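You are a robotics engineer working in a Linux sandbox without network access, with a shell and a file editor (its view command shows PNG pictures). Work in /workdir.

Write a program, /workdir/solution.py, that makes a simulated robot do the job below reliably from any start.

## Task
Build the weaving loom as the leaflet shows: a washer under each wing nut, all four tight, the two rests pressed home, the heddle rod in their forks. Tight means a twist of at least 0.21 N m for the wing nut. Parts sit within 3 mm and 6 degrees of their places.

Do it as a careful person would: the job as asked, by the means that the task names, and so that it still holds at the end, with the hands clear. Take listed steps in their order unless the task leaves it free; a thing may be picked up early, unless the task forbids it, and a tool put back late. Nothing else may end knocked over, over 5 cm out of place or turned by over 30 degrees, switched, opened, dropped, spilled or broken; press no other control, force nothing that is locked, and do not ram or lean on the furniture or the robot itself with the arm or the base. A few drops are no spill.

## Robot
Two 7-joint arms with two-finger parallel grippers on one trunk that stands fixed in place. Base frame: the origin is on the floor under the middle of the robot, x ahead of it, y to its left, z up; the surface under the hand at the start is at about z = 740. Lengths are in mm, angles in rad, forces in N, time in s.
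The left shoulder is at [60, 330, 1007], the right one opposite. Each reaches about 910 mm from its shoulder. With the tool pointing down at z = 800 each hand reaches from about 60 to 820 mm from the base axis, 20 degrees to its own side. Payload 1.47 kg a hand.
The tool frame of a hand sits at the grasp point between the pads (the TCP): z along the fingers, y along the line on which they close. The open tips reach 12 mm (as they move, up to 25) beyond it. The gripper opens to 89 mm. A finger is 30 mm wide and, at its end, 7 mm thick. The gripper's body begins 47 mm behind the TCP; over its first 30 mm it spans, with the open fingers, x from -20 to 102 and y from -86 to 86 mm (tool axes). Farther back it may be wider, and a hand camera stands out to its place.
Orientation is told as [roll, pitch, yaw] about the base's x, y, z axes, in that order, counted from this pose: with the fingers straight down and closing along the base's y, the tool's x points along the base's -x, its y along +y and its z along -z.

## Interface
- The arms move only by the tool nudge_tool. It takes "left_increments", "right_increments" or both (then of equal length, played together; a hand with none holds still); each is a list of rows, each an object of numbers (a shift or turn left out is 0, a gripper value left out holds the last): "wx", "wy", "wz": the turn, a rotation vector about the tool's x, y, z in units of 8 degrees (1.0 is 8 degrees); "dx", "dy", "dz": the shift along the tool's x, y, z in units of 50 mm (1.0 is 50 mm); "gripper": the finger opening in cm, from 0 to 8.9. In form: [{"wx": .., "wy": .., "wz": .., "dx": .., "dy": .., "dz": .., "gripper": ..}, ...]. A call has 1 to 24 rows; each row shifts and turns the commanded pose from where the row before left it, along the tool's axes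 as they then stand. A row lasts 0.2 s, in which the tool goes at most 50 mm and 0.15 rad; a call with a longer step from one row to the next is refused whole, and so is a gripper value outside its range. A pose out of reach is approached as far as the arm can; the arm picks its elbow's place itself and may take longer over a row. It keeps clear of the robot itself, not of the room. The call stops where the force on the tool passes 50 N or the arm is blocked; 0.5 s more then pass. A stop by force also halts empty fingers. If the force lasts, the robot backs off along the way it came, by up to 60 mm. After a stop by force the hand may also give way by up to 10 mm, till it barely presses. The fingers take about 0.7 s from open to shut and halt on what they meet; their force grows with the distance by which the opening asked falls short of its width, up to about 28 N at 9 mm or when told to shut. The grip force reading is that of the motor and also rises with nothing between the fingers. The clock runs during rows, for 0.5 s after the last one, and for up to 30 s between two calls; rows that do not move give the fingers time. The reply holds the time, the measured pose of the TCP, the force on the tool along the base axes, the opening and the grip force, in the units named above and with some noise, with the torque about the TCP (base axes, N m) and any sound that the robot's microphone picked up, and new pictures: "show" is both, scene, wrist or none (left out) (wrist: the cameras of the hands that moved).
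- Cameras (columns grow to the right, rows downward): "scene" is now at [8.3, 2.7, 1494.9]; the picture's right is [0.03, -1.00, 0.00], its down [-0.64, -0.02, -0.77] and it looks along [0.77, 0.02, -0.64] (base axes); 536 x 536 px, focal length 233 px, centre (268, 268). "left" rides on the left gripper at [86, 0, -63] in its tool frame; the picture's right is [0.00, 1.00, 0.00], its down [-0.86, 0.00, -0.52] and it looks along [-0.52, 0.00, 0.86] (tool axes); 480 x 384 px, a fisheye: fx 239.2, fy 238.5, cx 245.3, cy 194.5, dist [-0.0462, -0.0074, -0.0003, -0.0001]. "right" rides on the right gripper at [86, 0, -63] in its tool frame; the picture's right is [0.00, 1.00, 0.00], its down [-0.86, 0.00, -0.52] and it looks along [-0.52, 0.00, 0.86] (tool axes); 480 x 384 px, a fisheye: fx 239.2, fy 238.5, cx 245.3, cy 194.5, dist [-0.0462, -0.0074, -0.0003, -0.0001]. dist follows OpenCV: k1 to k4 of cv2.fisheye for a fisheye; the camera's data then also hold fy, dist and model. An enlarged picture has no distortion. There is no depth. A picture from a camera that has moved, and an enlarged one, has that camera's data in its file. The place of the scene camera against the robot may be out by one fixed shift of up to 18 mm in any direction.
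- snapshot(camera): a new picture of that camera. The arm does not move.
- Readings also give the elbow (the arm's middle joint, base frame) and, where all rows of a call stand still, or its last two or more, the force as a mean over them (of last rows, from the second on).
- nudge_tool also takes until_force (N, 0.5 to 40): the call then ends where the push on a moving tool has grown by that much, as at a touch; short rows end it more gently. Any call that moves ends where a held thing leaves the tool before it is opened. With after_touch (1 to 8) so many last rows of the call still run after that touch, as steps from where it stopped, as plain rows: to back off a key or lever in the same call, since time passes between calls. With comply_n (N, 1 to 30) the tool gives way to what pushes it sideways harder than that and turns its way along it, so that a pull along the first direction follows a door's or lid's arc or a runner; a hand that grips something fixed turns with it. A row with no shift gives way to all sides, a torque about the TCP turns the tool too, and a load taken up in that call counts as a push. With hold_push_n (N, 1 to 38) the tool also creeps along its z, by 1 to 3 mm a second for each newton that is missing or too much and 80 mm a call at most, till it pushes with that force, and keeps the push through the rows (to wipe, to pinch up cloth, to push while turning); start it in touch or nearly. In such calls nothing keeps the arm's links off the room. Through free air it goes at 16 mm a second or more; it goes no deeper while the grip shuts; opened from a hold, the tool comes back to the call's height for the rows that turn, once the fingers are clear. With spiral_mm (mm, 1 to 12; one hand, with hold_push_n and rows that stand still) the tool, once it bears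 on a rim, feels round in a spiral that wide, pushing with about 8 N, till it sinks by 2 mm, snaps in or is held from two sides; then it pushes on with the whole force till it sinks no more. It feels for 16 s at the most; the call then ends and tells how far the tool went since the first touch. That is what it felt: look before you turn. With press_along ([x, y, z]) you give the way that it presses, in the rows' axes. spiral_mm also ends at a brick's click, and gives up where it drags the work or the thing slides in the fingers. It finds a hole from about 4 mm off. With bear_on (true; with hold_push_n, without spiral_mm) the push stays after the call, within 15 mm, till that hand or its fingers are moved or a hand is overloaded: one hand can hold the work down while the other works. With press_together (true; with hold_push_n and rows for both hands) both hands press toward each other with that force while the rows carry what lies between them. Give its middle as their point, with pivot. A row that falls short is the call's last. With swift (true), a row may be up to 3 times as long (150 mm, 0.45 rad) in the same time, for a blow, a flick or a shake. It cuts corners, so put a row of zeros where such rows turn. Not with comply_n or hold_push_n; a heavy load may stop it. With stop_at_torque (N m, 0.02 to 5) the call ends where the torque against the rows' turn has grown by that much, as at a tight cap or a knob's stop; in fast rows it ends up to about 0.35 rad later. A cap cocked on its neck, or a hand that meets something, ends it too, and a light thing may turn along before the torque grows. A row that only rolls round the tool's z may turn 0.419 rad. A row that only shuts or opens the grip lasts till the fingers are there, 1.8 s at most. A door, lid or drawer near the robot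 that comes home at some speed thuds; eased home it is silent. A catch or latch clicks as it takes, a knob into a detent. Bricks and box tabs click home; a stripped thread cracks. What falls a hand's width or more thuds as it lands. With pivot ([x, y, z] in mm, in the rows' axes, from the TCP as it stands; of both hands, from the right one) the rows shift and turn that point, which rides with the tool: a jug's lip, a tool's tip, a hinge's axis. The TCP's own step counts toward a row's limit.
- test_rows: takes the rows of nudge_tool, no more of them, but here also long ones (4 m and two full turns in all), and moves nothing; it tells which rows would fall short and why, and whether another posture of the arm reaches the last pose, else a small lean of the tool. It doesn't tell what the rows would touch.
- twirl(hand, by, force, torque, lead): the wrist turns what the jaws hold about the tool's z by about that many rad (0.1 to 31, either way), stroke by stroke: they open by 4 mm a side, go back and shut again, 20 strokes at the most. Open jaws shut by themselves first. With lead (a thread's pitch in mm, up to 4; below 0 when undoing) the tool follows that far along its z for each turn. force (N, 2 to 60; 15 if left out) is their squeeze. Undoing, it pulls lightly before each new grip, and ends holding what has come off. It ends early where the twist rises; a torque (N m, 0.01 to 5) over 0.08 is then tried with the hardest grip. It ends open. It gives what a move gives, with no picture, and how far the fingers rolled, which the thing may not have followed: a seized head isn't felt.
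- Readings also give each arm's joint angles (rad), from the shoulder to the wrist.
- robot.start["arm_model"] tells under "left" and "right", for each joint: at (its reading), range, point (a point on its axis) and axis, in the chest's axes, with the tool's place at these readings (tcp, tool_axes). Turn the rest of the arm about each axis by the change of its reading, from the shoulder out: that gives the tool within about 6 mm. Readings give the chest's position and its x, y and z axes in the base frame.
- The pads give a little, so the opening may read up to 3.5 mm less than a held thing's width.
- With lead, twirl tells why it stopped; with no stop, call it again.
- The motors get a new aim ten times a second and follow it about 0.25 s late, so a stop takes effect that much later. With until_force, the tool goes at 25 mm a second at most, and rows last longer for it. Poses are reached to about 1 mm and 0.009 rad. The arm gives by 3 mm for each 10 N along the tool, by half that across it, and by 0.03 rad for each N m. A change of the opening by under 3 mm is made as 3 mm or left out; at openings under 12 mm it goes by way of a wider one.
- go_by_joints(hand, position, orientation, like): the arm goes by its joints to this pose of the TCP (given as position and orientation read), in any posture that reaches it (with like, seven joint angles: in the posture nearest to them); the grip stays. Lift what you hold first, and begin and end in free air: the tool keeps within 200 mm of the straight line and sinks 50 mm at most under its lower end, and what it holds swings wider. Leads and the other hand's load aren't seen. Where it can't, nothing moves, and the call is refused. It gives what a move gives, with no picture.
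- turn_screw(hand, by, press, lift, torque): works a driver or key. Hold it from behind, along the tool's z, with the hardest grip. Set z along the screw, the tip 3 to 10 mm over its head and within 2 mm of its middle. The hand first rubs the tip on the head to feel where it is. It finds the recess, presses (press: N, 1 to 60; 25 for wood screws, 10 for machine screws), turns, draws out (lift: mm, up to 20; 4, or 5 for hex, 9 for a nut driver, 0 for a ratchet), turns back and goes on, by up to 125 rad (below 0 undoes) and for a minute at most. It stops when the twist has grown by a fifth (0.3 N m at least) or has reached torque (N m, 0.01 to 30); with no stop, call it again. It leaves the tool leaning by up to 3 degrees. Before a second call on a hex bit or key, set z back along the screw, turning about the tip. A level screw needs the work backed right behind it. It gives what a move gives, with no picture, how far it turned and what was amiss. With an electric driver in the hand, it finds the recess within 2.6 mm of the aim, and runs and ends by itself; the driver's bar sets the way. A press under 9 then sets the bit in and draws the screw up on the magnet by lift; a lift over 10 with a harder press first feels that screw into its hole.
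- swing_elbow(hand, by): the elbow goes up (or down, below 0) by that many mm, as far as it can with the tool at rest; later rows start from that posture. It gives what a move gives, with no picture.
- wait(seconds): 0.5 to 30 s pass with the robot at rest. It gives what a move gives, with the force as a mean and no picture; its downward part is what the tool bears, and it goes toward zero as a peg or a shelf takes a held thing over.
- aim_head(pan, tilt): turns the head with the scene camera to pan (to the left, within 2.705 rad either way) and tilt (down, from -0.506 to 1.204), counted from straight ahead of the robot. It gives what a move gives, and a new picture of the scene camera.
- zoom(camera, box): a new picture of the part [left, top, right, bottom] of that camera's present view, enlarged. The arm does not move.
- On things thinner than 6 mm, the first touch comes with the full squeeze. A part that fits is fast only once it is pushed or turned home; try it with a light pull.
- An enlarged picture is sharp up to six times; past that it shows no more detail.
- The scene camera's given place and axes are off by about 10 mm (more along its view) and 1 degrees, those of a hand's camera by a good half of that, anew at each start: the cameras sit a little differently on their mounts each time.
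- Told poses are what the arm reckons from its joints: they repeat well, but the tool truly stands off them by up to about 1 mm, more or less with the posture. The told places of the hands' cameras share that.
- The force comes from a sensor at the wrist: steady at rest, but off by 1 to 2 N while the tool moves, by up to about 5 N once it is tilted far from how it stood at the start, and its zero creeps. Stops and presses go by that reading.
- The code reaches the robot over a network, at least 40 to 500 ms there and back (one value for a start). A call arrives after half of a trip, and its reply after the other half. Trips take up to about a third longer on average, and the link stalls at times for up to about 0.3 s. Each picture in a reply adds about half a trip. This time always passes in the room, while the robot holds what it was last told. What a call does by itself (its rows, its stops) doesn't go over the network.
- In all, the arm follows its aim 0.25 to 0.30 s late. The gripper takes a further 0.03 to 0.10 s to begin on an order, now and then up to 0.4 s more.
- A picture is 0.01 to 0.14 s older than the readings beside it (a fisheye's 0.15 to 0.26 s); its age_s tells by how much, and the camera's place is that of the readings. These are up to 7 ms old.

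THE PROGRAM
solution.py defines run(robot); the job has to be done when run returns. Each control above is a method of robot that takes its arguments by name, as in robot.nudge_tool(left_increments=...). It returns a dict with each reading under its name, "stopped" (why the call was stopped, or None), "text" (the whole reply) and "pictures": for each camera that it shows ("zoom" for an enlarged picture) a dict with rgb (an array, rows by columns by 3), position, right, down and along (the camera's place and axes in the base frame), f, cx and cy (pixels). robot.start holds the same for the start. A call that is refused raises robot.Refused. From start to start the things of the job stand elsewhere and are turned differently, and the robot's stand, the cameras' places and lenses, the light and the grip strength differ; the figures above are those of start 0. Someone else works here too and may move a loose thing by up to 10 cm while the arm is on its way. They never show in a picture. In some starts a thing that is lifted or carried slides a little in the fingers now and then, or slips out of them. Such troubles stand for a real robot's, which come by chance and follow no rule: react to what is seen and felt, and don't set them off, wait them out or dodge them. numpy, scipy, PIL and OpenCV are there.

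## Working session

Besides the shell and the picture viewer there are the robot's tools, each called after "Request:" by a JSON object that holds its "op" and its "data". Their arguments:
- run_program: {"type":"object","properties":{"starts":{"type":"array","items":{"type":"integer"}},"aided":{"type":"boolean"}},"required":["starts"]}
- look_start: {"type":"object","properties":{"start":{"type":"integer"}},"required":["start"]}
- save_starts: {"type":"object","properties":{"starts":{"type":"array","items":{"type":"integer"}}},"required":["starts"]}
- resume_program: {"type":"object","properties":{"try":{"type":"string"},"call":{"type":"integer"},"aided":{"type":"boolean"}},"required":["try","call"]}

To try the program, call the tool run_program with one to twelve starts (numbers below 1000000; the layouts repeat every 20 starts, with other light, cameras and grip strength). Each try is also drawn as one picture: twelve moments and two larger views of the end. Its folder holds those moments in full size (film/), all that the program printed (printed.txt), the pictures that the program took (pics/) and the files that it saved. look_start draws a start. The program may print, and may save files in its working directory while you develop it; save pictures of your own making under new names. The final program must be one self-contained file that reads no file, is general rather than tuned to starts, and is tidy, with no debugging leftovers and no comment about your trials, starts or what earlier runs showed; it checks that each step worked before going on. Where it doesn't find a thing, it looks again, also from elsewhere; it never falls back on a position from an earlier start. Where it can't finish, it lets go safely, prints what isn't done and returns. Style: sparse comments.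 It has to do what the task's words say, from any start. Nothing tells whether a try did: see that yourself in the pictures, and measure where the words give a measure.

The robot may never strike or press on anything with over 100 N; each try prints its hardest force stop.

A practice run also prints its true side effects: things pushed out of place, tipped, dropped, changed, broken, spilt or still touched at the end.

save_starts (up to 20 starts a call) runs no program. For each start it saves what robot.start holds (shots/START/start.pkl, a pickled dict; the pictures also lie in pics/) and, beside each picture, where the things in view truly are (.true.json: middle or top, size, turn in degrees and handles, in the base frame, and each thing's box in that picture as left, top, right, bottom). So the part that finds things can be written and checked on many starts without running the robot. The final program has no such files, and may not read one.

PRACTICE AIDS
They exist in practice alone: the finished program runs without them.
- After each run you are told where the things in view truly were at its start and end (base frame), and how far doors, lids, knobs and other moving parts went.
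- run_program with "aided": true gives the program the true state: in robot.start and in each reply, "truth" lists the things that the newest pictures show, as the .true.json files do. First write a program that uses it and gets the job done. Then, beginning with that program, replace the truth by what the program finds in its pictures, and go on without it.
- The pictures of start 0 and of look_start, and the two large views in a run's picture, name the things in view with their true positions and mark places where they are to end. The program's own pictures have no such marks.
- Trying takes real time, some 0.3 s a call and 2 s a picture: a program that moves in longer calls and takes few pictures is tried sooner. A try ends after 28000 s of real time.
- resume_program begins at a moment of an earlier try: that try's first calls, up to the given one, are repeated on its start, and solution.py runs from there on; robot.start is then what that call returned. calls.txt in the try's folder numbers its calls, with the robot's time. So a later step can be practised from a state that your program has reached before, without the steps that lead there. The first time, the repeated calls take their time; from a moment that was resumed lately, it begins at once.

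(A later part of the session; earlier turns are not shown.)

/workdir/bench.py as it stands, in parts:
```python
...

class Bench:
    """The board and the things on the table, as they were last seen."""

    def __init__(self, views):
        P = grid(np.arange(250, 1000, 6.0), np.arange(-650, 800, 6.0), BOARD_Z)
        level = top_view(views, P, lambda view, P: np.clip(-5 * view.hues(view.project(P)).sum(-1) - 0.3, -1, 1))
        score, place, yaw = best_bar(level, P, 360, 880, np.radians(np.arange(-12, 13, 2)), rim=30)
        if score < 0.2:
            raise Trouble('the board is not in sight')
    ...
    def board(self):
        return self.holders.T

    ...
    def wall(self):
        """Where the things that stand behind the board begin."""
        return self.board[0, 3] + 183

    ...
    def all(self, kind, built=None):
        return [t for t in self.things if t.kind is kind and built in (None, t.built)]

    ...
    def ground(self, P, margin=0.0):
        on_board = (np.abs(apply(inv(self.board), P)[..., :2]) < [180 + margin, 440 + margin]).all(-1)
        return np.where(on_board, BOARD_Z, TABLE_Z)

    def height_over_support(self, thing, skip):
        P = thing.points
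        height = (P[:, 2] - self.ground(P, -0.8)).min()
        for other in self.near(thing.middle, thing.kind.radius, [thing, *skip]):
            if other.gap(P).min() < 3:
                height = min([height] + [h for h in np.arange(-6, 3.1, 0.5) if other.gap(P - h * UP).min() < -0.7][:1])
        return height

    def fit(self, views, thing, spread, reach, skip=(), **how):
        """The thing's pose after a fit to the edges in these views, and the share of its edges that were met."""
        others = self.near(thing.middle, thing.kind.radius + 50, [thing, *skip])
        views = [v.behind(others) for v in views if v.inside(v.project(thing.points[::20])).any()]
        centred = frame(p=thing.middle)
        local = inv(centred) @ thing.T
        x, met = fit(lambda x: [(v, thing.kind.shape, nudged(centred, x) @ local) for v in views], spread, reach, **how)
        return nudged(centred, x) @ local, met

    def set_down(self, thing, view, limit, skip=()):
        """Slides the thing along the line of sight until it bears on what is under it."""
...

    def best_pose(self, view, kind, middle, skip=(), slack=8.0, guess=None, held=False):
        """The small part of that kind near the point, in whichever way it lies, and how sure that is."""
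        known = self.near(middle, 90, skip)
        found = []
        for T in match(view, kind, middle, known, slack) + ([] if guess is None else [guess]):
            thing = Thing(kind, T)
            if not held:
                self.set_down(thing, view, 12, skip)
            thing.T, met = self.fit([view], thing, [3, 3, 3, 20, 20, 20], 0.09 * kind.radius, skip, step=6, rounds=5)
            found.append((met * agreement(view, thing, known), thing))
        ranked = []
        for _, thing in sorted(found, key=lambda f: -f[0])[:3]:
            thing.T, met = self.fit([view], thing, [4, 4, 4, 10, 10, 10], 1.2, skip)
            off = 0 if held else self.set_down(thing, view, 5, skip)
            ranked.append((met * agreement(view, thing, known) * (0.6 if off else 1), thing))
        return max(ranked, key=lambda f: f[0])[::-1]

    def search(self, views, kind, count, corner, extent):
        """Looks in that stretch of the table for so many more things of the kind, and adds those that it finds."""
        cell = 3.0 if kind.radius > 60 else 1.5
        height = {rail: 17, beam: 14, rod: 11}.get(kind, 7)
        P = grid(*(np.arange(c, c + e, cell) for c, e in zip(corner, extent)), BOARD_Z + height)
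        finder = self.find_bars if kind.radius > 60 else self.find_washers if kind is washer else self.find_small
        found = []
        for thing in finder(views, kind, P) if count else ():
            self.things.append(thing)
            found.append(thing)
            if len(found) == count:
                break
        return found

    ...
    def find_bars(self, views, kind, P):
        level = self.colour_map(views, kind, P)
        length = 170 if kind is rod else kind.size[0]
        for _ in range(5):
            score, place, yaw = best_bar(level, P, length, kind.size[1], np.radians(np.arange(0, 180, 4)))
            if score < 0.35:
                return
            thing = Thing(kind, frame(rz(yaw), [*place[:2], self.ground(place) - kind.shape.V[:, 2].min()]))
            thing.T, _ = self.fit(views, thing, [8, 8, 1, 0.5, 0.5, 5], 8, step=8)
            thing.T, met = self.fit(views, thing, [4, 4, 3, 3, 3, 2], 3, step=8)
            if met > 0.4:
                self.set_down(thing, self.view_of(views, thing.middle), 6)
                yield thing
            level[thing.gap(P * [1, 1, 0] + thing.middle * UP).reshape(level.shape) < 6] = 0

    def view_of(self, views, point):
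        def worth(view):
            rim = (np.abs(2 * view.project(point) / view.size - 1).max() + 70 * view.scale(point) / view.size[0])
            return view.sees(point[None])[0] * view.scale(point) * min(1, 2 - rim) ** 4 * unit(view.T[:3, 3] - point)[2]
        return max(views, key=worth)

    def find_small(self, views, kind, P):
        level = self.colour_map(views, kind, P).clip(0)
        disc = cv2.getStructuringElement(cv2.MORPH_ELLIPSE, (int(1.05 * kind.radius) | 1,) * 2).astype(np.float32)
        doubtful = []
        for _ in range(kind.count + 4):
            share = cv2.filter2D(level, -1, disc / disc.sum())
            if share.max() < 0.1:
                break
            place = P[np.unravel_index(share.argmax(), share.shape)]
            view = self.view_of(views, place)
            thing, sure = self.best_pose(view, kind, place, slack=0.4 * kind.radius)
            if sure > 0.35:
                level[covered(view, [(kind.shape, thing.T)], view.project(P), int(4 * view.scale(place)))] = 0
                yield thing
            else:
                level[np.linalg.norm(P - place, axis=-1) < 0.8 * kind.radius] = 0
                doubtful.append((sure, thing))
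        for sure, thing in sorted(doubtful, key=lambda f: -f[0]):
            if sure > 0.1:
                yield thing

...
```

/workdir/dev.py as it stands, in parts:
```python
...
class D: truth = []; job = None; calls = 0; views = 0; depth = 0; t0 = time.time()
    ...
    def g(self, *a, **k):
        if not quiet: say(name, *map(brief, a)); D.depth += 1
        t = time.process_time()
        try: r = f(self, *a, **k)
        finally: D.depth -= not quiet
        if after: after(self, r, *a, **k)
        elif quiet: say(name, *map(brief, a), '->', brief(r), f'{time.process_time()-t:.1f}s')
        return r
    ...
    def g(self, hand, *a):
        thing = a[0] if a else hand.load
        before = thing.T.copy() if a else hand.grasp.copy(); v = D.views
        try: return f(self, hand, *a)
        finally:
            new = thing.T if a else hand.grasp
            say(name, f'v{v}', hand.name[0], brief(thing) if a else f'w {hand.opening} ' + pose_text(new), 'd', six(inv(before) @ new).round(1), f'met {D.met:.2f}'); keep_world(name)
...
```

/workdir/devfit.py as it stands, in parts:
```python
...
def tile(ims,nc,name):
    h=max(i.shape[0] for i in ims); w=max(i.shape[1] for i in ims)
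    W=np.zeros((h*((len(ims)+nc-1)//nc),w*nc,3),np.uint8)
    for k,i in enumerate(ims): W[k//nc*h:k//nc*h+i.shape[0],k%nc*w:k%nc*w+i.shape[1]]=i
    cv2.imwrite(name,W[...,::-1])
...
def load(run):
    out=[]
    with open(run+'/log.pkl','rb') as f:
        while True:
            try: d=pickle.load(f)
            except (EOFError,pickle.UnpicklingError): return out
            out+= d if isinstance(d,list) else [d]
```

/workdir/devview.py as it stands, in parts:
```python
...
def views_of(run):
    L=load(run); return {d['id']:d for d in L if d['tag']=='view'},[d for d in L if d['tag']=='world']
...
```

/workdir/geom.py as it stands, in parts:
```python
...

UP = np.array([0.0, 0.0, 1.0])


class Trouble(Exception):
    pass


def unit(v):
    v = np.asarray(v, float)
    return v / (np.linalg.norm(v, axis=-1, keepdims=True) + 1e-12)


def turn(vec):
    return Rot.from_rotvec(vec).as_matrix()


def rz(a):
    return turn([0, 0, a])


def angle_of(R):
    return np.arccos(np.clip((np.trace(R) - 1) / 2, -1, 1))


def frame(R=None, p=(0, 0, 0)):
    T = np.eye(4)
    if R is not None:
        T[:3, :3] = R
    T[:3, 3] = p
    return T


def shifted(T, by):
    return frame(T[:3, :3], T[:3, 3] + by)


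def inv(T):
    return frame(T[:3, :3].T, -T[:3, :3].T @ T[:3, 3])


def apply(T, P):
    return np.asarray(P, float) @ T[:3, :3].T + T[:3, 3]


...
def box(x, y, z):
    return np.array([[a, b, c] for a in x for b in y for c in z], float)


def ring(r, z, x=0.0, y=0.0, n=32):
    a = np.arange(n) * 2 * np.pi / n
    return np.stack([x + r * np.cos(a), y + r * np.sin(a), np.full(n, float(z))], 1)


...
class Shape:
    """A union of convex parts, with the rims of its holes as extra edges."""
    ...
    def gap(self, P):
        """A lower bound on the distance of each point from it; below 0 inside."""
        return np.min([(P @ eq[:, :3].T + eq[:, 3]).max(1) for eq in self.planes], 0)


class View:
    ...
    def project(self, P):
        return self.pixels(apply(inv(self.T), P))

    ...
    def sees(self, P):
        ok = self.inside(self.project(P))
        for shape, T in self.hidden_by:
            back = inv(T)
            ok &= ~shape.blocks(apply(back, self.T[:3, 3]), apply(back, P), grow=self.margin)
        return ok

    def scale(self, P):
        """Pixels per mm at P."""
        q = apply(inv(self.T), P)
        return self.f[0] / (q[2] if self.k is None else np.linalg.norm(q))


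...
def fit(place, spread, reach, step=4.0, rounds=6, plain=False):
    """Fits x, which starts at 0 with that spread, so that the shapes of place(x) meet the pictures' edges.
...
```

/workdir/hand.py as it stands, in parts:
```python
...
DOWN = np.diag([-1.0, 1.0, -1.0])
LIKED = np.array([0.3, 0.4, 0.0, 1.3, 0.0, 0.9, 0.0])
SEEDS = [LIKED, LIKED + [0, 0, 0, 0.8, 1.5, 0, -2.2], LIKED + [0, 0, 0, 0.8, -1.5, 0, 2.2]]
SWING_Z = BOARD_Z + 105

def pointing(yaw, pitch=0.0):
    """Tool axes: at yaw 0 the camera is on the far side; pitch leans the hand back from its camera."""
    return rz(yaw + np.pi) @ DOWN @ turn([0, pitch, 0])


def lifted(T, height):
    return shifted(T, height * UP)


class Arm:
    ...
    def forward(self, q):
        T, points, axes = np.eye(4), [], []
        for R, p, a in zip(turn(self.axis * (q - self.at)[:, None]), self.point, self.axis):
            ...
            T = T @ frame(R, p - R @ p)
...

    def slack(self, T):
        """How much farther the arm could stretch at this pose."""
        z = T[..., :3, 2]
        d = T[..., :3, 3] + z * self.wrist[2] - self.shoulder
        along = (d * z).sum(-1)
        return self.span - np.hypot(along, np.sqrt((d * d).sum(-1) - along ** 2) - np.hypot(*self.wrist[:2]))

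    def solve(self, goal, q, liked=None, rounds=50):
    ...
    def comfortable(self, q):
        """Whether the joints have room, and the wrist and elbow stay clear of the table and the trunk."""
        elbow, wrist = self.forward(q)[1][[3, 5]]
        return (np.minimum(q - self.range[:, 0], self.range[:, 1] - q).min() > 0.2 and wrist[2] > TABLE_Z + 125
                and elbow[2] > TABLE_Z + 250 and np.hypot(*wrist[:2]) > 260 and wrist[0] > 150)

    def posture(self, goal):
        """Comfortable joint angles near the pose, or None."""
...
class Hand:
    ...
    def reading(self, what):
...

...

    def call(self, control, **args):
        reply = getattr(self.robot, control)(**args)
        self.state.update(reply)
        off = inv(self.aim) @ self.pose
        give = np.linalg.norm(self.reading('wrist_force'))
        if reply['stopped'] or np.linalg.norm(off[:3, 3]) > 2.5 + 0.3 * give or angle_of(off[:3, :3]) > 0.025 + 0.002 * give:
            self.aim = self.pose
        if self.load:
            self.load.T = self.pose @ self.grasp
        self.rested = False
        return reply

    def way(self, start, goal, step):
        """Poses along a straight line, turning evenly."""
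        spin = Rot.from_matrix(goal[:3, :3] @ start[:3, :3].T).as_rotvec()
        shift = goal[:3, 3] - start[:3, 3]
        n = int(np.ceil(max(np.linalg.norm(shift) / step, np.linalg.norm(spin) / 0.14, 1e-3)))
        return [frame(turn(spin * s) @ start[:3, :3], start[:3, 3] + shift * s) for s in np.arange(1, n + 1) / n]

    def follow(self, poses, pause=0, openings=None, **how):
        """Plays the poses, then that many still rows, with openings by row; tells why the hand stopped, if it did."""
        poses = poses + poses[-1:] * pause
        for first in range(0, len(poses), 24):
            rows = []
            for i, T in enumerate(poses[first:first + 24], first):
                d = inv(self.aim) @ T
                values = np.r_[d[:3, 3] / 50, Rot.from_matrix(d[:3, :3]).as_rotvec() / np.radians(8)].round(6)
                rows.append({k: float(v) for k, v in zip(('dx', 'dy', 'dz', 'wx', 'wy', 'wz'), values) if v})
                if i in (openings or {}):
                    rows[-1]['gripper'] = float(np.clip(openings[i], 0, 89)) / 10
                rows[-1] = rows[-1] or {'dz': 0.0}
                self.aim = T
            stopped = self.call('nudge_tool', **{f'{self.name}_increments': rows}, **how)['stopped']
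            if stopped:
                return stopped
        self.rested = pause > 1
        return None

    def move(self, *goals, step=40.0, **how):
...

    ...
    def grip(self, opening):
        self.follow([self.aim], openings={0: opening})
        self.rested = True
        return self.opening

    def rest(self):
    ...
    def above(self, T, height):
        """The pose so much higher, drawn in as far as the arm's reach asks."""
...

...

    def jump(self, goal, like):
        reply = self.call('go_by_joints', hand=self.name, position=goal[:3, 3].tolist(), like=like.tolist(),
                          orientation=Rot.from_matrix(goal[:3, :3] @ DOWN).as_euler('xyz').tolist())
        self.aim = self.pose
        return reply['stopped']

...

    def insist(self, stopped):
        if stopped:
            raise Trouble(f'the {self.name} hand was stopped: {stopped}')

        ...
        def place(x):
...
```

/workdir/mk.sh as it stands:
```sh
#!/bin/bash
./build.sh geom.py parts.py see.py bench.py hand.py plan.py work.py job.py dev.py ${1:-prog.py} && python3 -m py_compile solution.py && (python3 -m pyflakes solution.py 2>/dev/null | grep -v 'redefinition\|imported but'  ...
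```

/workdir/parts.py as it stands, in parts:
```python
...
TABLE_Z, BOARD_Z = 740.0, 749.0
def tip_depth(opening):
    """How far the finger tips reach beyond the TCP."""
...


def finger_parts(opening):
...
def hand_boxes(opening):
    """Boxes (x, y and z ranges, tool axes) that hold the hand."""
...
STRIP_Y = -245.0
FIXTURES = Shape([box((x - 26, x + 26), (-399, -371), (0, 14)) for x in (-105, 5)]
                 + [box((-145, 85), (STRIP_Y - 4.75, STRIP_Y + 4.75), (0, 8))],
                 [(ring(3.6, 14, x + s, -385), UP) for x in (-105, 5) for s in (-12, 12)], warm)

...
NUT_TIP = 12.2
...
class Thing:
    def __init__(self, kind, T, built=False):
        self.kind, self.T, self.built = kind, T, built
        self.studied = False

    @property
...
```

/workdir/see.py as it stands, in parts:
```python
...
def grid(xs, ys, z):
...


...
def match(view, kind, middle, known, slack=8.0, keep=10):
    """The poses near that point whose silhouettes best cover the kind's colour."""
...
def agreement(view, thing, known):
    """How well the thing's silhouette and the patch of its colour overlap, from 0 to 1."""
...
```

View /workdir/tmp/v.png

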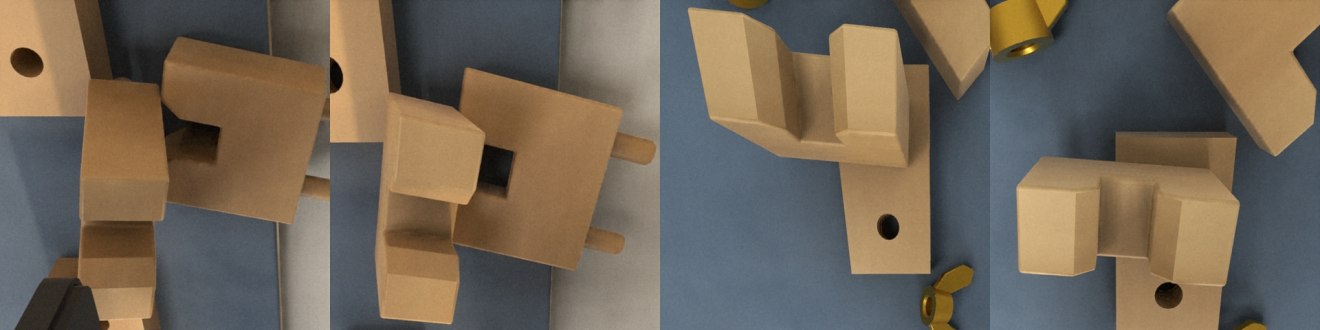

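```bash
cd /workdir && mkdir -p old && cp geom.py parts.py see.py bench.py hand.py plan.py work.py job.py old/ && cat > ed.py <<'E'
def sub(f,a,b):
    s=open(f).read(); assert s.count(a)==1,(f,a,s.count(a)); open(f,'w').write(s.replace(a,b))
def between(f,a,b,new):
    s=open(f).read(); i=s.index(a); j=s.index(b,i) if b else len(s); open(f,'w').write(s[:i]+new+s[j:])
E
python3 - <<'E'
from ed import *
sub('geom.py','''class Trouble(Exception):
    pass
''','''class Trouble(Exception):
    pass


class Lost(Trouble):
    pass


class Refusal(Trouble):
    pass
''')
sub('geom.py',"UP = np.array([0.0, 0.0, 1.0])","X, Y, UP = np.eye(3)")
sub('geom.py','''def angle_of(R):''','''def heading(along):
    """Level axes with x that way."""
    return rz(np.arctan2(along[1], along[0]))


def angle_of(R):''')
sub('parts.py','''FIXTURES = Shape(''','''HOLDER_HOLES = np.array([(x + s, -385.0, 14) for x in (-105, 5) for s in (-12, 12)])
FIXTURES = Shape(''')
sub('parts.py',"[(ring(3.6, 14, x + s, -385), UP) for x in (-105, 5) for s in (-12, 12)]","[(ring(3.6, z, x, y), UP) for x, y, z in HOLDER_HOLES]")
sub('parts.py',"        self.studied = False\n","        self.studied, self.slot = False, None\n")

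# ---- bench
between('bench.py','    def height_over_support','    def fit(self','''    def height_over_support(self, thing, skip):
        P = thing.points
        height = (P[:, 2] - self.ground(P, -0.8)).min()
        in_hole = np.linalg.norm((P[:, None] - apply(self.board, HOLDER_HOLES))[..., :2], axis=2).min(1) < 5.5
        for other in self.near(thing.middle, thing.kind.radius, [thing, *skip]):
            Q = P[~in_hole] if other is self.holders else P
            if other.gap(Q).min() < 3:
                height = min([height] + [h for h in np.arange(-6, 3.1, 0.5) if other.gap(Q - h * UP).min() < -0.7][:1])
        return height

''')
between('bench.py','    def best_pose','    def search','''    def best_pose(self, views, kind, middle, skip=(), slack=8.0, guess=None, held=False):
        """The small part of that kind near the point, in whichever way it lies, and how sure that is."""
        known = self.near(middle, 90, skip)

        def score(thing, spread, reach, **how):
            thing.T, met = self.fit(views, thing, spread, reach, skip, **how)
            return met * np.mean([agreement(view, thing, known) for view in views])

        found = []
        for view in views:
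            for T in match(view, kind, middle, known, slack):
                thing = Thing(kind, T)
                if not held:
                    self.set_down(thing, view, kind.radius, skip)
                found.append(thing)
        found += [] if guess is None else [Thing(kind, guess)]
        found.sort(key=lambda thing: -score(thing, [3, 3, 3, 20, 20, 20], 0.09 * kind.radius, step=6, rounds=5))
        ranked = []
        for thing in found[:3]:
            sure = score(thing, [4, 4, 4, 10, 10, 10], 1.2)
            if not held:
                thing.T = levelled(thing)
                off = self.set_down(thing, views[0], 5 if len(views) == 1 else 2, skip)
                sure *= 0.7 if off else 1
            ranked.append((thing, sure))
        return max(ranked, key=lambda f: f[1])

''')
sub('bench.py',"self.set_down(thing, self.view_of(views, thing.middle), 6)","self.set_down(thing, self.views_of(views, thing.middle)[0], 6)")
between('bench.py','    def view_of','    def find_small','''    def views_of(self, views, point):
        """The best view of the point, and one from elsewhere if that is nearly as good."""
        def worth(view):
            rim = np.abs(2 * view.project(point) / view.size - 1).max() + 70 * view.scale(point) / view.size[0]
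            return view.sees(point[None])[0] * view.scale(point) * min(1, 2 - rim) ** 4 * unit(view.T[:3, 3] - point)[2]

        best, *others = sorted(views, key=worth, reverse=True)
        return [best] + [v for v in others if worth(v) > 0.3 * worth(best) and np.linalg.norm(v.T[:3, 3] - best.T[:3, 3]) > 40][:1]

''')
sub('bench.py','''            view = self.view_of(views, place)
            thing, sure = self.best_pose(view, kind, place, slack=0.4 * kind.radius)
''','''            best = self.views_of(views, place)
            view = best[0]
            thing, sure = self.best_pose(best, kind, place, slack=0.4 * kind.radius)
''')
sub('bench.py','''class Bench:''','''def levelled(thing):
    """Its pose, with the axes that are nearly level made so."""
    R = thing.T[:3, :3]
    for k in (0, 1):
        if abs(R[2, k]) < 0.045:
            R = turn(np.cross(R[:, k], unit(R[:, k] * [1, 1, 0]))) @ R
    return frame(R, thing.middle - R @ thing.kind.middle)


class Bench:''')

# ---- hand
sub('hand.py',"SWING_Z = BOARD_Z + 105","SWING_Z = BOARD_Z + 90")
sub('hand.py','''    def slack(self, T):''','''    def balls(self, q):
        """Centres and radii of balls that hold the forearm and the wrist."""
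        T, points, axes = self.forward(q)
        wrist, hinge, z = points[5], axes[5], T[:3, 2]
        back = axes[4] * np.sign(axes[4] @ (points[3] - wrist))
        top = T[:3, 3] + z * self.wrist[2]
        centres = [wrist - 15 * hinge, wrist + 55 * hinge, wrist + 90 * back + 45 * hinge, wrist + 180 * back + 15 * hinge,
                   wrist + 260 * back, top, top + 60 * z, top + 120 * z]
        return np.array(centres), np.array([48, 48, 55, 55, 55, 48, 45, 45.0])

    def slack(self, T):''')
sub('hand.py',"wrist[2] > TABLE_Z + 125","wrist[2] > TABLE_Z + 100")
between('hand.py','    def call(self','    def way(self','''    def call(self, control, **args):
        """Tells why the move ended early, if it did."""
        try:
            reply = getattr(self.robot, control)(**args)
        except self.robot.Refused as refusal:
            self.aim = self.pose
            raise Refusal(str(refusal))
        self.state.update(reply)
        off = inv(self.aim) @ self.pose
        give = np.linalg.norm(self.reading('wrist_force'))
        if reply['stopped'] or np.linalg.norm(off[:3, 3]) > 2.5 + 0.4 * give or angle_of(off[:3, :3]) > 0.025 + 0.002 * give:
            self.aim = self.pose
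        self.rested = False
        if self.load:
            self.load.T = self.pose @ self.grasp
            if 'left the tool' in (reply['stopped'] or ''):
                name, self.load = self.load.kind.name, None
                raise Lost(f'a {name} has slipped out of the hand')
        return reply['stopped'] or ('the arm leant on something' if 'leant on' in reply['text'] else None)

''')
sub('hand.py',"rows}, **how)['stopped']","rows}, **how)")
sub('hand.py','''        self.follow([self.aim], openings={0: opening})
        self.rested = True
        return self.opening
''','''        stopped = self.follow([self.aim], openings={0: opening})
        self.rested = True
        return stopped
''')
between('hand.py','    def jump(self','    def insist','''    def route(self, a, b, wall, depth=3):
        """Postures by which the joints go from a to b in nearly straight legs, high enough and short of the wall."""
        outline, path, low, far = self.outline(), [], [], []
        for q in np.linspace(a, b, 13):
            T, (centres, radii) = self.arm.forward(q)[0], self.arm.balls(q)
            swept = apply(T, outline)
            path.append(T)
            low.append(SWING_Z - min(swept[:, 2].min(), (centres[:, 2] - radii).min()))
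            far.append(max(swept[:, 0].max(), (centres[:, 0] + radii).max()) - wall + 15)
        line = np.array(path)[:, :3, 3] - path[0][:3, 3]
        stray = np.linalg.norm(line - np.linspace(0, line[-1], 13), axis=1).max()
        if depth == 0 or (stray < 140 and max(low) < max(low[0], low[-1], 10) + 8 and max(far) < max(far[0], far[-1], -2) + 2
                          and line[:, 2].min() > min(line[-1, 2], 0) - 30):
            return [b]
        middle = self.arm.solve(self.above(shifted(path[6], -max(max(far) + 10, 0) * X), max(max(low), 0)), (a + b) / 2)
        middle = (a + b) / 2 if middle is None else middle
        return self.route(a, middle, wall, depth - 1) + self.route(middle, b, wall, depth - 1)

    def swing(self, posture, wall):
        for q in self.route(self.joints, posture, wall):
            self.aim = T = self.arm.forward(q)[0]
            stopped = self.call('go_by_joints', hand=self.name, position=T[:3, 3].tolist(), like=q.tolist(),
                                orientation=Rot.from_matrix(T[:3, :3] @ DOWN).as_euler('xyz').tolist())
            self.aim = self.pose
            self.insist(stopped)

    def travel(self, goal, wall=np.inf, opening=None):
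        """Goes up, over by the joints, and down to the pose, keeping on this side of the wall."""
        like = self.arm.posture(goal)
        if like is None:
            raise Trouble(f'the {self.name} hand cannot reach {goal[:3, 3].round()}')
        off = inv(self.aim) @ goal
        if np.linalg.norm(off[:3, 3]) > 50 or angle_of(off[:3, :3]) > 0.35 or np.abs(like - self.joints).max() > 0.5:
            start, end = (self.above(T, max(SWING_Z - apply(T, self.outline())[:, 2].min(), 0)) for T in (self.aim, goal))
            if start[2, 3] > self.aim[2, 3] + 5:
                self.insist(self.move(start, step=30))
            exact = self.arm.solve(end, like)
            like = like if exact is None else exact
            try:
                self.swing(like, wall)
            except Refusal:
                self.insist(self.move(self.above(self.aim, 60)))
                self.swing(self.arm.posture(frame(pointing(0), [450, 300 * self.side, 960])), wall)
                self.swing(like, wall)
        self.insist(self.move(goal, step=30, pause=2, openings=None if opening is None else {0: opening}))

''')
E
cat > plan.py <<'E'
from hand import *
from collections import namedtuple
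from itertools import product

PAD_HALF, PAD_INSET = 14.5, 1.4
Carry = namedtuple('Carry', 'cost thing hand grip tool opening grasp goal release')


def both(*values):
    return (0.0,) + tuple(s * v for v in values for s in (1, -1))


def frames(R, places):
    T = np.tile(frame(R), (len(places), 1, 1))
    T[:, :3, 3] = places
    return T


def distance(boxes, P):
    """The least distance, along an axis, of these points from these boxes."""
    return min([np.maximum(b[:, 0] - P, P - b[:, 1]).max(1).min() for b in boxes]) if len(P) else np.inf


class Grip:
    """A way to hold a kind: the pads close along axis on an anchor, which lies one of these margins inside them."""

    def __init__(self, axis, width, anchors, margins, pitches=(0.0,), rolls=(0.0,), floor=1.5, cost=0.0, slack=14):
        self.axis, self.width, self.floor, self.slack = axis, width, floor, slack
        self.anchors = np.array(anchors, float)
        self.turns = [(turn([0, p, 0]), turn([r, 0, 0]), cost + 1.6 * abs(p) + 8 * abs(r)) for p, r in product(pitches, rolls)]
        seats = np.array([(x, m) for m in margins for x in both(7.0, PAD_HALF - m)])
        self.seats = np.c_[seats[:, 0], np.zeros(len(seats)), tip_depth(width) - PAD_INSET - seats[:, 1]]
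        self.seat_costs = 2 * (1 - seats[:, 1] / margins[0]) ** 2 + 0.6 * (seats[:, 0] / 12) ** 4
        tips = np.vstack([p[p[:, 2] > 0] for p in finger_parts(width)[:2]])
        tips = tips[np.abs(tips[:, 1]) > width / 2 + 3]
        body = np.vstack([box(*b) for b in hand_boxes(width + slack)[:4]])
        self.lows = np.vstack([tips, body])
        self.heights = np.r_[np.full(len(tips), floor), np.full(len(body), 5.0)]

    def poses(self, T):
        """Costs, tool poses, and those poses square to the thing, as it sits once the pads have closed."""
        anchors = apply(T, self.anchors)[:, None]
        costs = (np.linalg.norm(self.anchors - self.anchors[0], axis=1)[:, None] / 40 + self.seat_costs).ravel()
        for sign, (pitch, roll, cost) in product((1, -1), self.turns):
            y = sign * T[:3, :3] @ self.axis
            z = unit(y[2] * y - UP)
            square = np.stack([np.cross(y, z), y, z], 1) @ pitch
            if abs(y[2]) < 0.7 and abs((square @ roll)[2, 1]) < 0.6:
                yield (costs + cost,) + tuple(frames(R, (anchors - self.seats @ R.T).reshape(-1, 3)) for R in (square @ roll, square))


def bar_grip(width, height, margins):
    return Grip(Y, width, [(x, 0, height) for x in both(25, 50, 70)], margins, both(0.15, 0.3, 0.45), both(0.1, 0.2, 0.3))


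LEANS = both(0.15, 0.3, 0.45, 0.6, 0.75, 0.9, 1.05, 1.17)
NUT_WINGS = Grip(Y, 2.5, [(0, 0, 14.5)], [3.8])
GRIPS = {
    rail: [bar_grip(32, 10, [5.5, 3, 1])],
    beam: [bar_grip(30, 8, [4.5, 2, 0.5])],
    rod: [bar_grip(22, 0, [6.5, 4.5, 3])],
    washer: [Grip(Y, 18.06, [(0, 0, 0.8)], [3.0, 2.3], both(0.12, 0.25, 0.38, 0.5))],
    nut: [Grip(X, 31.8, [(0, 0, NUT_TIP)], [4, 3, 2.5, 2.1, 1.7], LEANS, both(0.1, 0.2), floor=-0.2, slack=9)],
    rest: [Grip(X, 40, [(0, 0, z) for z in (24, 16, 31)], [7, 5, 4, 3], LEANS, both(0.15), floor=0.8),
           Grip(Y, 16, [(0, 0, 17)], [7, 4], LEANS, cost=0.3),
           Grip(UP, 50, [(0, 0, 13)], [5, 3], both(0.2), cost=3.0)],
}
LYING = {nut: [turn([np.radians(116), 0, 0])], rest: [turn([s * np.pi / 2, 0, 0]) for s in (1, -1)]}


class Planner:
    def __init__(self, bench, hands):
        self.bench, self.hands = bench, hands
        self.failed = []

    def clear_of_room(self, grip, tools):
        clear = (tools[:, 2, 2] < -0.22) & ((tools[:, 2, :3] @ grip.lows.T - grip.heights).min(1) + tools[:, 2, 3] >= TABLE_Z)
        P = grip.lows @ tools[clear, :3, :3].transpose(0, 2, 1) + tools[clear, None, :3, 3]
        clear[clear] = ((P[..., 2] - self.bench.ground(P, 1.5) >= grip.heights) & (P[..., 0] < self.bench.wall)).all(1)
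        return clear

    def crowding(self, grip, tool, own, others):
        """A cost for how little room the hand has there, and the opening that suits it; None if it has no room."""
        back = inv(tool)
        own, others = apply(back, own), apply(back, others)
        others = others[(np.abs(others - [35, 0, -50]) < [80, 90, 110]).all(1)]
        for slack, cost in ((grip.slack, 0.0), (8, 0.3), (5.5, 1.0)):
            boxes = hand_boxes(grip.width + slack)
            fingers = boxes[[5, 6, 8, 9]]
            fingers[0, 1, 0], fingers[2, 1, 1] = grip.width / 2, -grip.width / 2
            fingers[[0, 2], 2, 1] = tip_depth(grip.width)
            near = min(distance(fingers, others), distance(boxes[[0, 1, 2, 3, 4, 7, 10]], np.vstack([own, others])) - 3)
            if near > (3.0 if slack > 6 else 0.8):
                return cost + 0.3 * max(3 - near, 0), grip.width + slack
        return None

    def strain(self, hand, tool):
        """A cost for how hard the pose is on the arm; None if it is out of reach or the arm would touch something."""
        q = hand.arm.posture(tool) if hand.arm.slack(tool) > 7 else None
        if q is None:
            return None
        centres, radii = hand.arm.balls(q)
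        centres += tool[:3, 3] - hand.arm.forward(q)[0][:3, 3]
        room = min((centres[:, 2] - radii - self.bench.ground(centres, 40)).min(), (self.bench.wall - centres[:, 0] - radii).min())
        low = centres[:, 2] - radii < SWING_Z
        if low.any():
            room = min([room] + [(t.gap(centres[low]) - radii[low]).min() for t in self.bench.things]
                       + [(600 - np.abs(centres[low, 1] - self.bench.board[1, 3]) - radii[low]).min()])
        if room < 12:
            return None
        tried = sum(h is hand and angle_of(T[:3, :3].T @ tool[:3, :3]) < 0.2 and np.linalg.norm((T - tool)[:3, 3]) < 15 for h, T in self.failed)
        return (max(25 - hand.arm.slack(tool), 0) / 25 + max(abs(q[6]) - 2.4, 0) + max(30 - room, 0) / 30
                + 0.05 * np.abs(q - LIKED).sum() + 1.2 * tried)

    def surroundings(self, thing, place):
        return np.vstack([t.points for t in self.bench.near(place, 260, [thing])] + [np.zeros((1, 3))])

    def carries(self, thing, T, goals, grips, hands=None, limit=np.inf):
        """The cheapest way to take the thing at T and bring it to one of the (cost, pose) goals with one grip."""
        picks = []
        for grip in grips if goals else ():
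            for costs, tools, squares in grip.poses(T):
                picks += [(costs[k], grip, tools[k], squares[k]) for k in np.flatnonzero(self.clear_of_room(grip, tools))]
        points = thing.kind.points[::3]
        others = self.surroundings(thing, T[:3, 3])
        goal_costs, poses = np.array([g[0] for g in goals]), np.array([g[1] for g in goals])
        around, best = {}, None
        for cost, grip, tool, square in sorted(picks, key=lambda p: p[0]):
            if cost + goal_costs.min() >= limit - 0.5:
                break
            ends = poses @ inv(T) @ square
            end_costs = goal_costs + 0.5 * np.arccos(np.clip(-ends[:, 2, 2], -1, 1))
            ks = np.flatnonzero(self.clear_of_room(grip, ends) & (cost + end_costs < limit))
            room = self.crowding(grip, tool, apply(T, points), others) if len(ks) else None
            for hand in (hands or self.hands) if room else ():
                near = ks[hand.arm.slack(ends[ks]) > 7]
                strain = self.strain(hand, tool) if len(near) else None
                if strain is None:
                    continue
                there = inv(hand.aim) @ tool
                so_far = cost + room[0] + strain + 0.5 * (angle_of(there[:3, :3]) > 0.3 or np.linalg.norm(there[:3, 3]) > 120)
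                for k in near[np.argsort(end_costs[near])]:
                    if so_far + end_costs[k] >= limit - 0.2:
                        break
                    strain = self.strain(hand, ends[k])
                    if strain is not None and so_far + end_costs[k] + strain < limit:
                        if k not in around:
                            around[k] = self.surroundings(thing, poses[k][:3, 3])
                        release = self.crowding(grip, ends[k], apply(poses[k], points), around[k])
                        total = so_far + end_costs[k] + strain + release[0] if release else np.inf
                        if total < limit:
                            best, limit = Carry(total, thing, hand, grip, tool, room[1], inv(square) @ T, poses[k], release[1]), total
        return best

    def laid(self, kind, R, place):
        """The pose with these axes that has the middle over the place and the lowest point on the ground."""
        T = frame(R, np.r_[place[:2], 0] - R @ kind.middle)
        return lifted(T, self.bench.ground(place) - apply(T, kind.shape.V)[:, 2].min())

    def free_places(self, count, thing=None):
        """Bare places on the table before the board, the handiest first."""
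        long = thing is not None and thing.kind.radius > 60
        places = apply(self.bench.board, grid([-235, -275, -315, -355], np.arange(-400, 401, 50.0), 0).reshape(-1, 3))
        reach = np.linspace(-1, 1, 15)[:, None] * Y * (thing.kind.radius if long else 30)
        others = [t for t in self.bench.things if t is not thing or not long]
        handy = [440, thing.middle[1] if long else 0]
        free = (p for p in sorted(places, key=lambda p: np.linalg.norm(p[:2] - handy))
                if p[0] > 310 and min(t.gap(p + reach).min() for t in others) > (45 if long else 60))
        return [p for p, _ in zip(free, range(count))]

    def resting_poses(self, thing, count):
        """Poses on bare places in which the thing lies steadily."""
        if thing.kind is washer:
            places = [apply(self.bench.board, [x, STRIP_Y, 8]) for x in np.arange(-120, 61, 30.0)]
            return [frame(self.bench.board[:3, :3] @ rz(a), p) for p in places for a in (0, np.pi)
                    if np.linalg.norm(thing.middle - p) > 20 and all(t.gap(p)[0] > 18 for t in self.bench.all(washer) if t is not thing)]
        if thing.kind in LYING:
            turns = [rz(a) @ R for a in np.arange(8) * np.pi / 4 for R in LYING[thing.kind]]
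            turns += [R @ rz(np.pi) for R in turns]
        else:
            turns = [rz(a) for a in (np.pi / 2, -np.pi / 2)]
        return [self.laid(thing.kind, R, p) for p in self.free_places(count, thing) for R in turns]

    def upright_goals(self):
        """Poses on a bare place from which a wing nut that is let go comes to stand on its foot."""
        return [(2 * tilt ** 2, self.laid(nut, rz(yaw) @ turn([tilt, 0, 0]), p)) for p in self.free_places(3)
                for yaw in np.arange(12) * np.pi / 6 for tilt in both(0.3, 0.45, 0.56, 0.65, 0.72)]

    def cheapest(self, things, goals_of, grips, limit=np.inf):
        best = None
        for thing in things:
            best = self.carries(thing, thing.T, goals_of(thing), grips, limit=best.cost if best else limit) or best
        return best

    def first_carry(self, things, goals, grips):
        """A carry of one of the things to a goal, else to a place from which one is possible; and whether it is the former."""
        def stops(thing):
            poses = self.resting_poses(thing, 2)
            if thing.kind in LYING:
                return [(3.0, T) for T in poses]
            onward = [(self.carries(thing, T, goals, grips), T) for T in poses]
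            return [(carry.cost + 1.5, T) for carry, T in onward if carry]

        direct = self.cheapest(things, lambda thing: goals, grips, 9)
        if direct and direct.cost < 5.5:
            return direct, True
        stop = self.cheapest(things, stops, GRIPS[things[0].kind], direct.cost if direct else 14)
        return (stop, False) if stop else (direct, True)

    def push(self, things):
        """A thing, a hand and the ends of a stroke by which the shut fingers push that thing into the open."""
        boxes, best = hand_boxes(0), None
        sole = box((-16, 16), (-7, 7), (0,))
        built = np.vstack([t.points for t in self.bench.things if t.built])
        for thing, yaw, quarter in product(things, np.arange(16) * np.pi / 8, range(4)):
            d, R = rz(yaw) @ X, pointing(yaw + quarter * np.pi / 2)
            everything = np.vstack([self.surroundings(thing, thing.middle), thing.points])
            after = thing.points + 25 * d
            inset = (np.abs(apply(inv(self.bench.board), after)[:, :2]) - [180, 440]).max(1)
            room = min([t.gap(after).min() for t in self.bench.near(thing.middle, 90, [thing])] + [25])
            if after[:, 0].max() > self.bench.wall - 40 or (inset.min() < 8 < inset.max() + 16 and inset.mean() < 8):
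                continue
            for back in np.arange(12, 60, 3.0):
                line = thing.middle + np.linspace(-back, 25 - back + 6, 5)[:, None] * d
                floor = self.bench.ground((line[:, None] + sole @ R.T).reshape(-1, 3), 2).max()
                tools = frames(R, line * [1, 1, 0] + (floor + 2 + tip_depth(0)) * UP)
                if distance(boxes, apply(inv(tools[0]), everything)) > 3:
                    break
            else:
                continue
            if (distance(boxes, apply(inv(tools[2]), thing.points)) > 0 or room < 0
                    or min(distance(boxes, apply(inv(T), built)) for T in tools) < 2):
                continue
            for hand in self.hands:
                strains = [self.strain(hand, T) for T in tools[[0, -1]]]
                if None not in strains and (best is None or sum(strains) - room / 5 < best[0]):
                    best = sum(strains) - room / 5, thing, hand, tools[0], tools[-1]
        return best[1:] if best else None
E
python3 -c "import plan"
```

```text
(no output)
```

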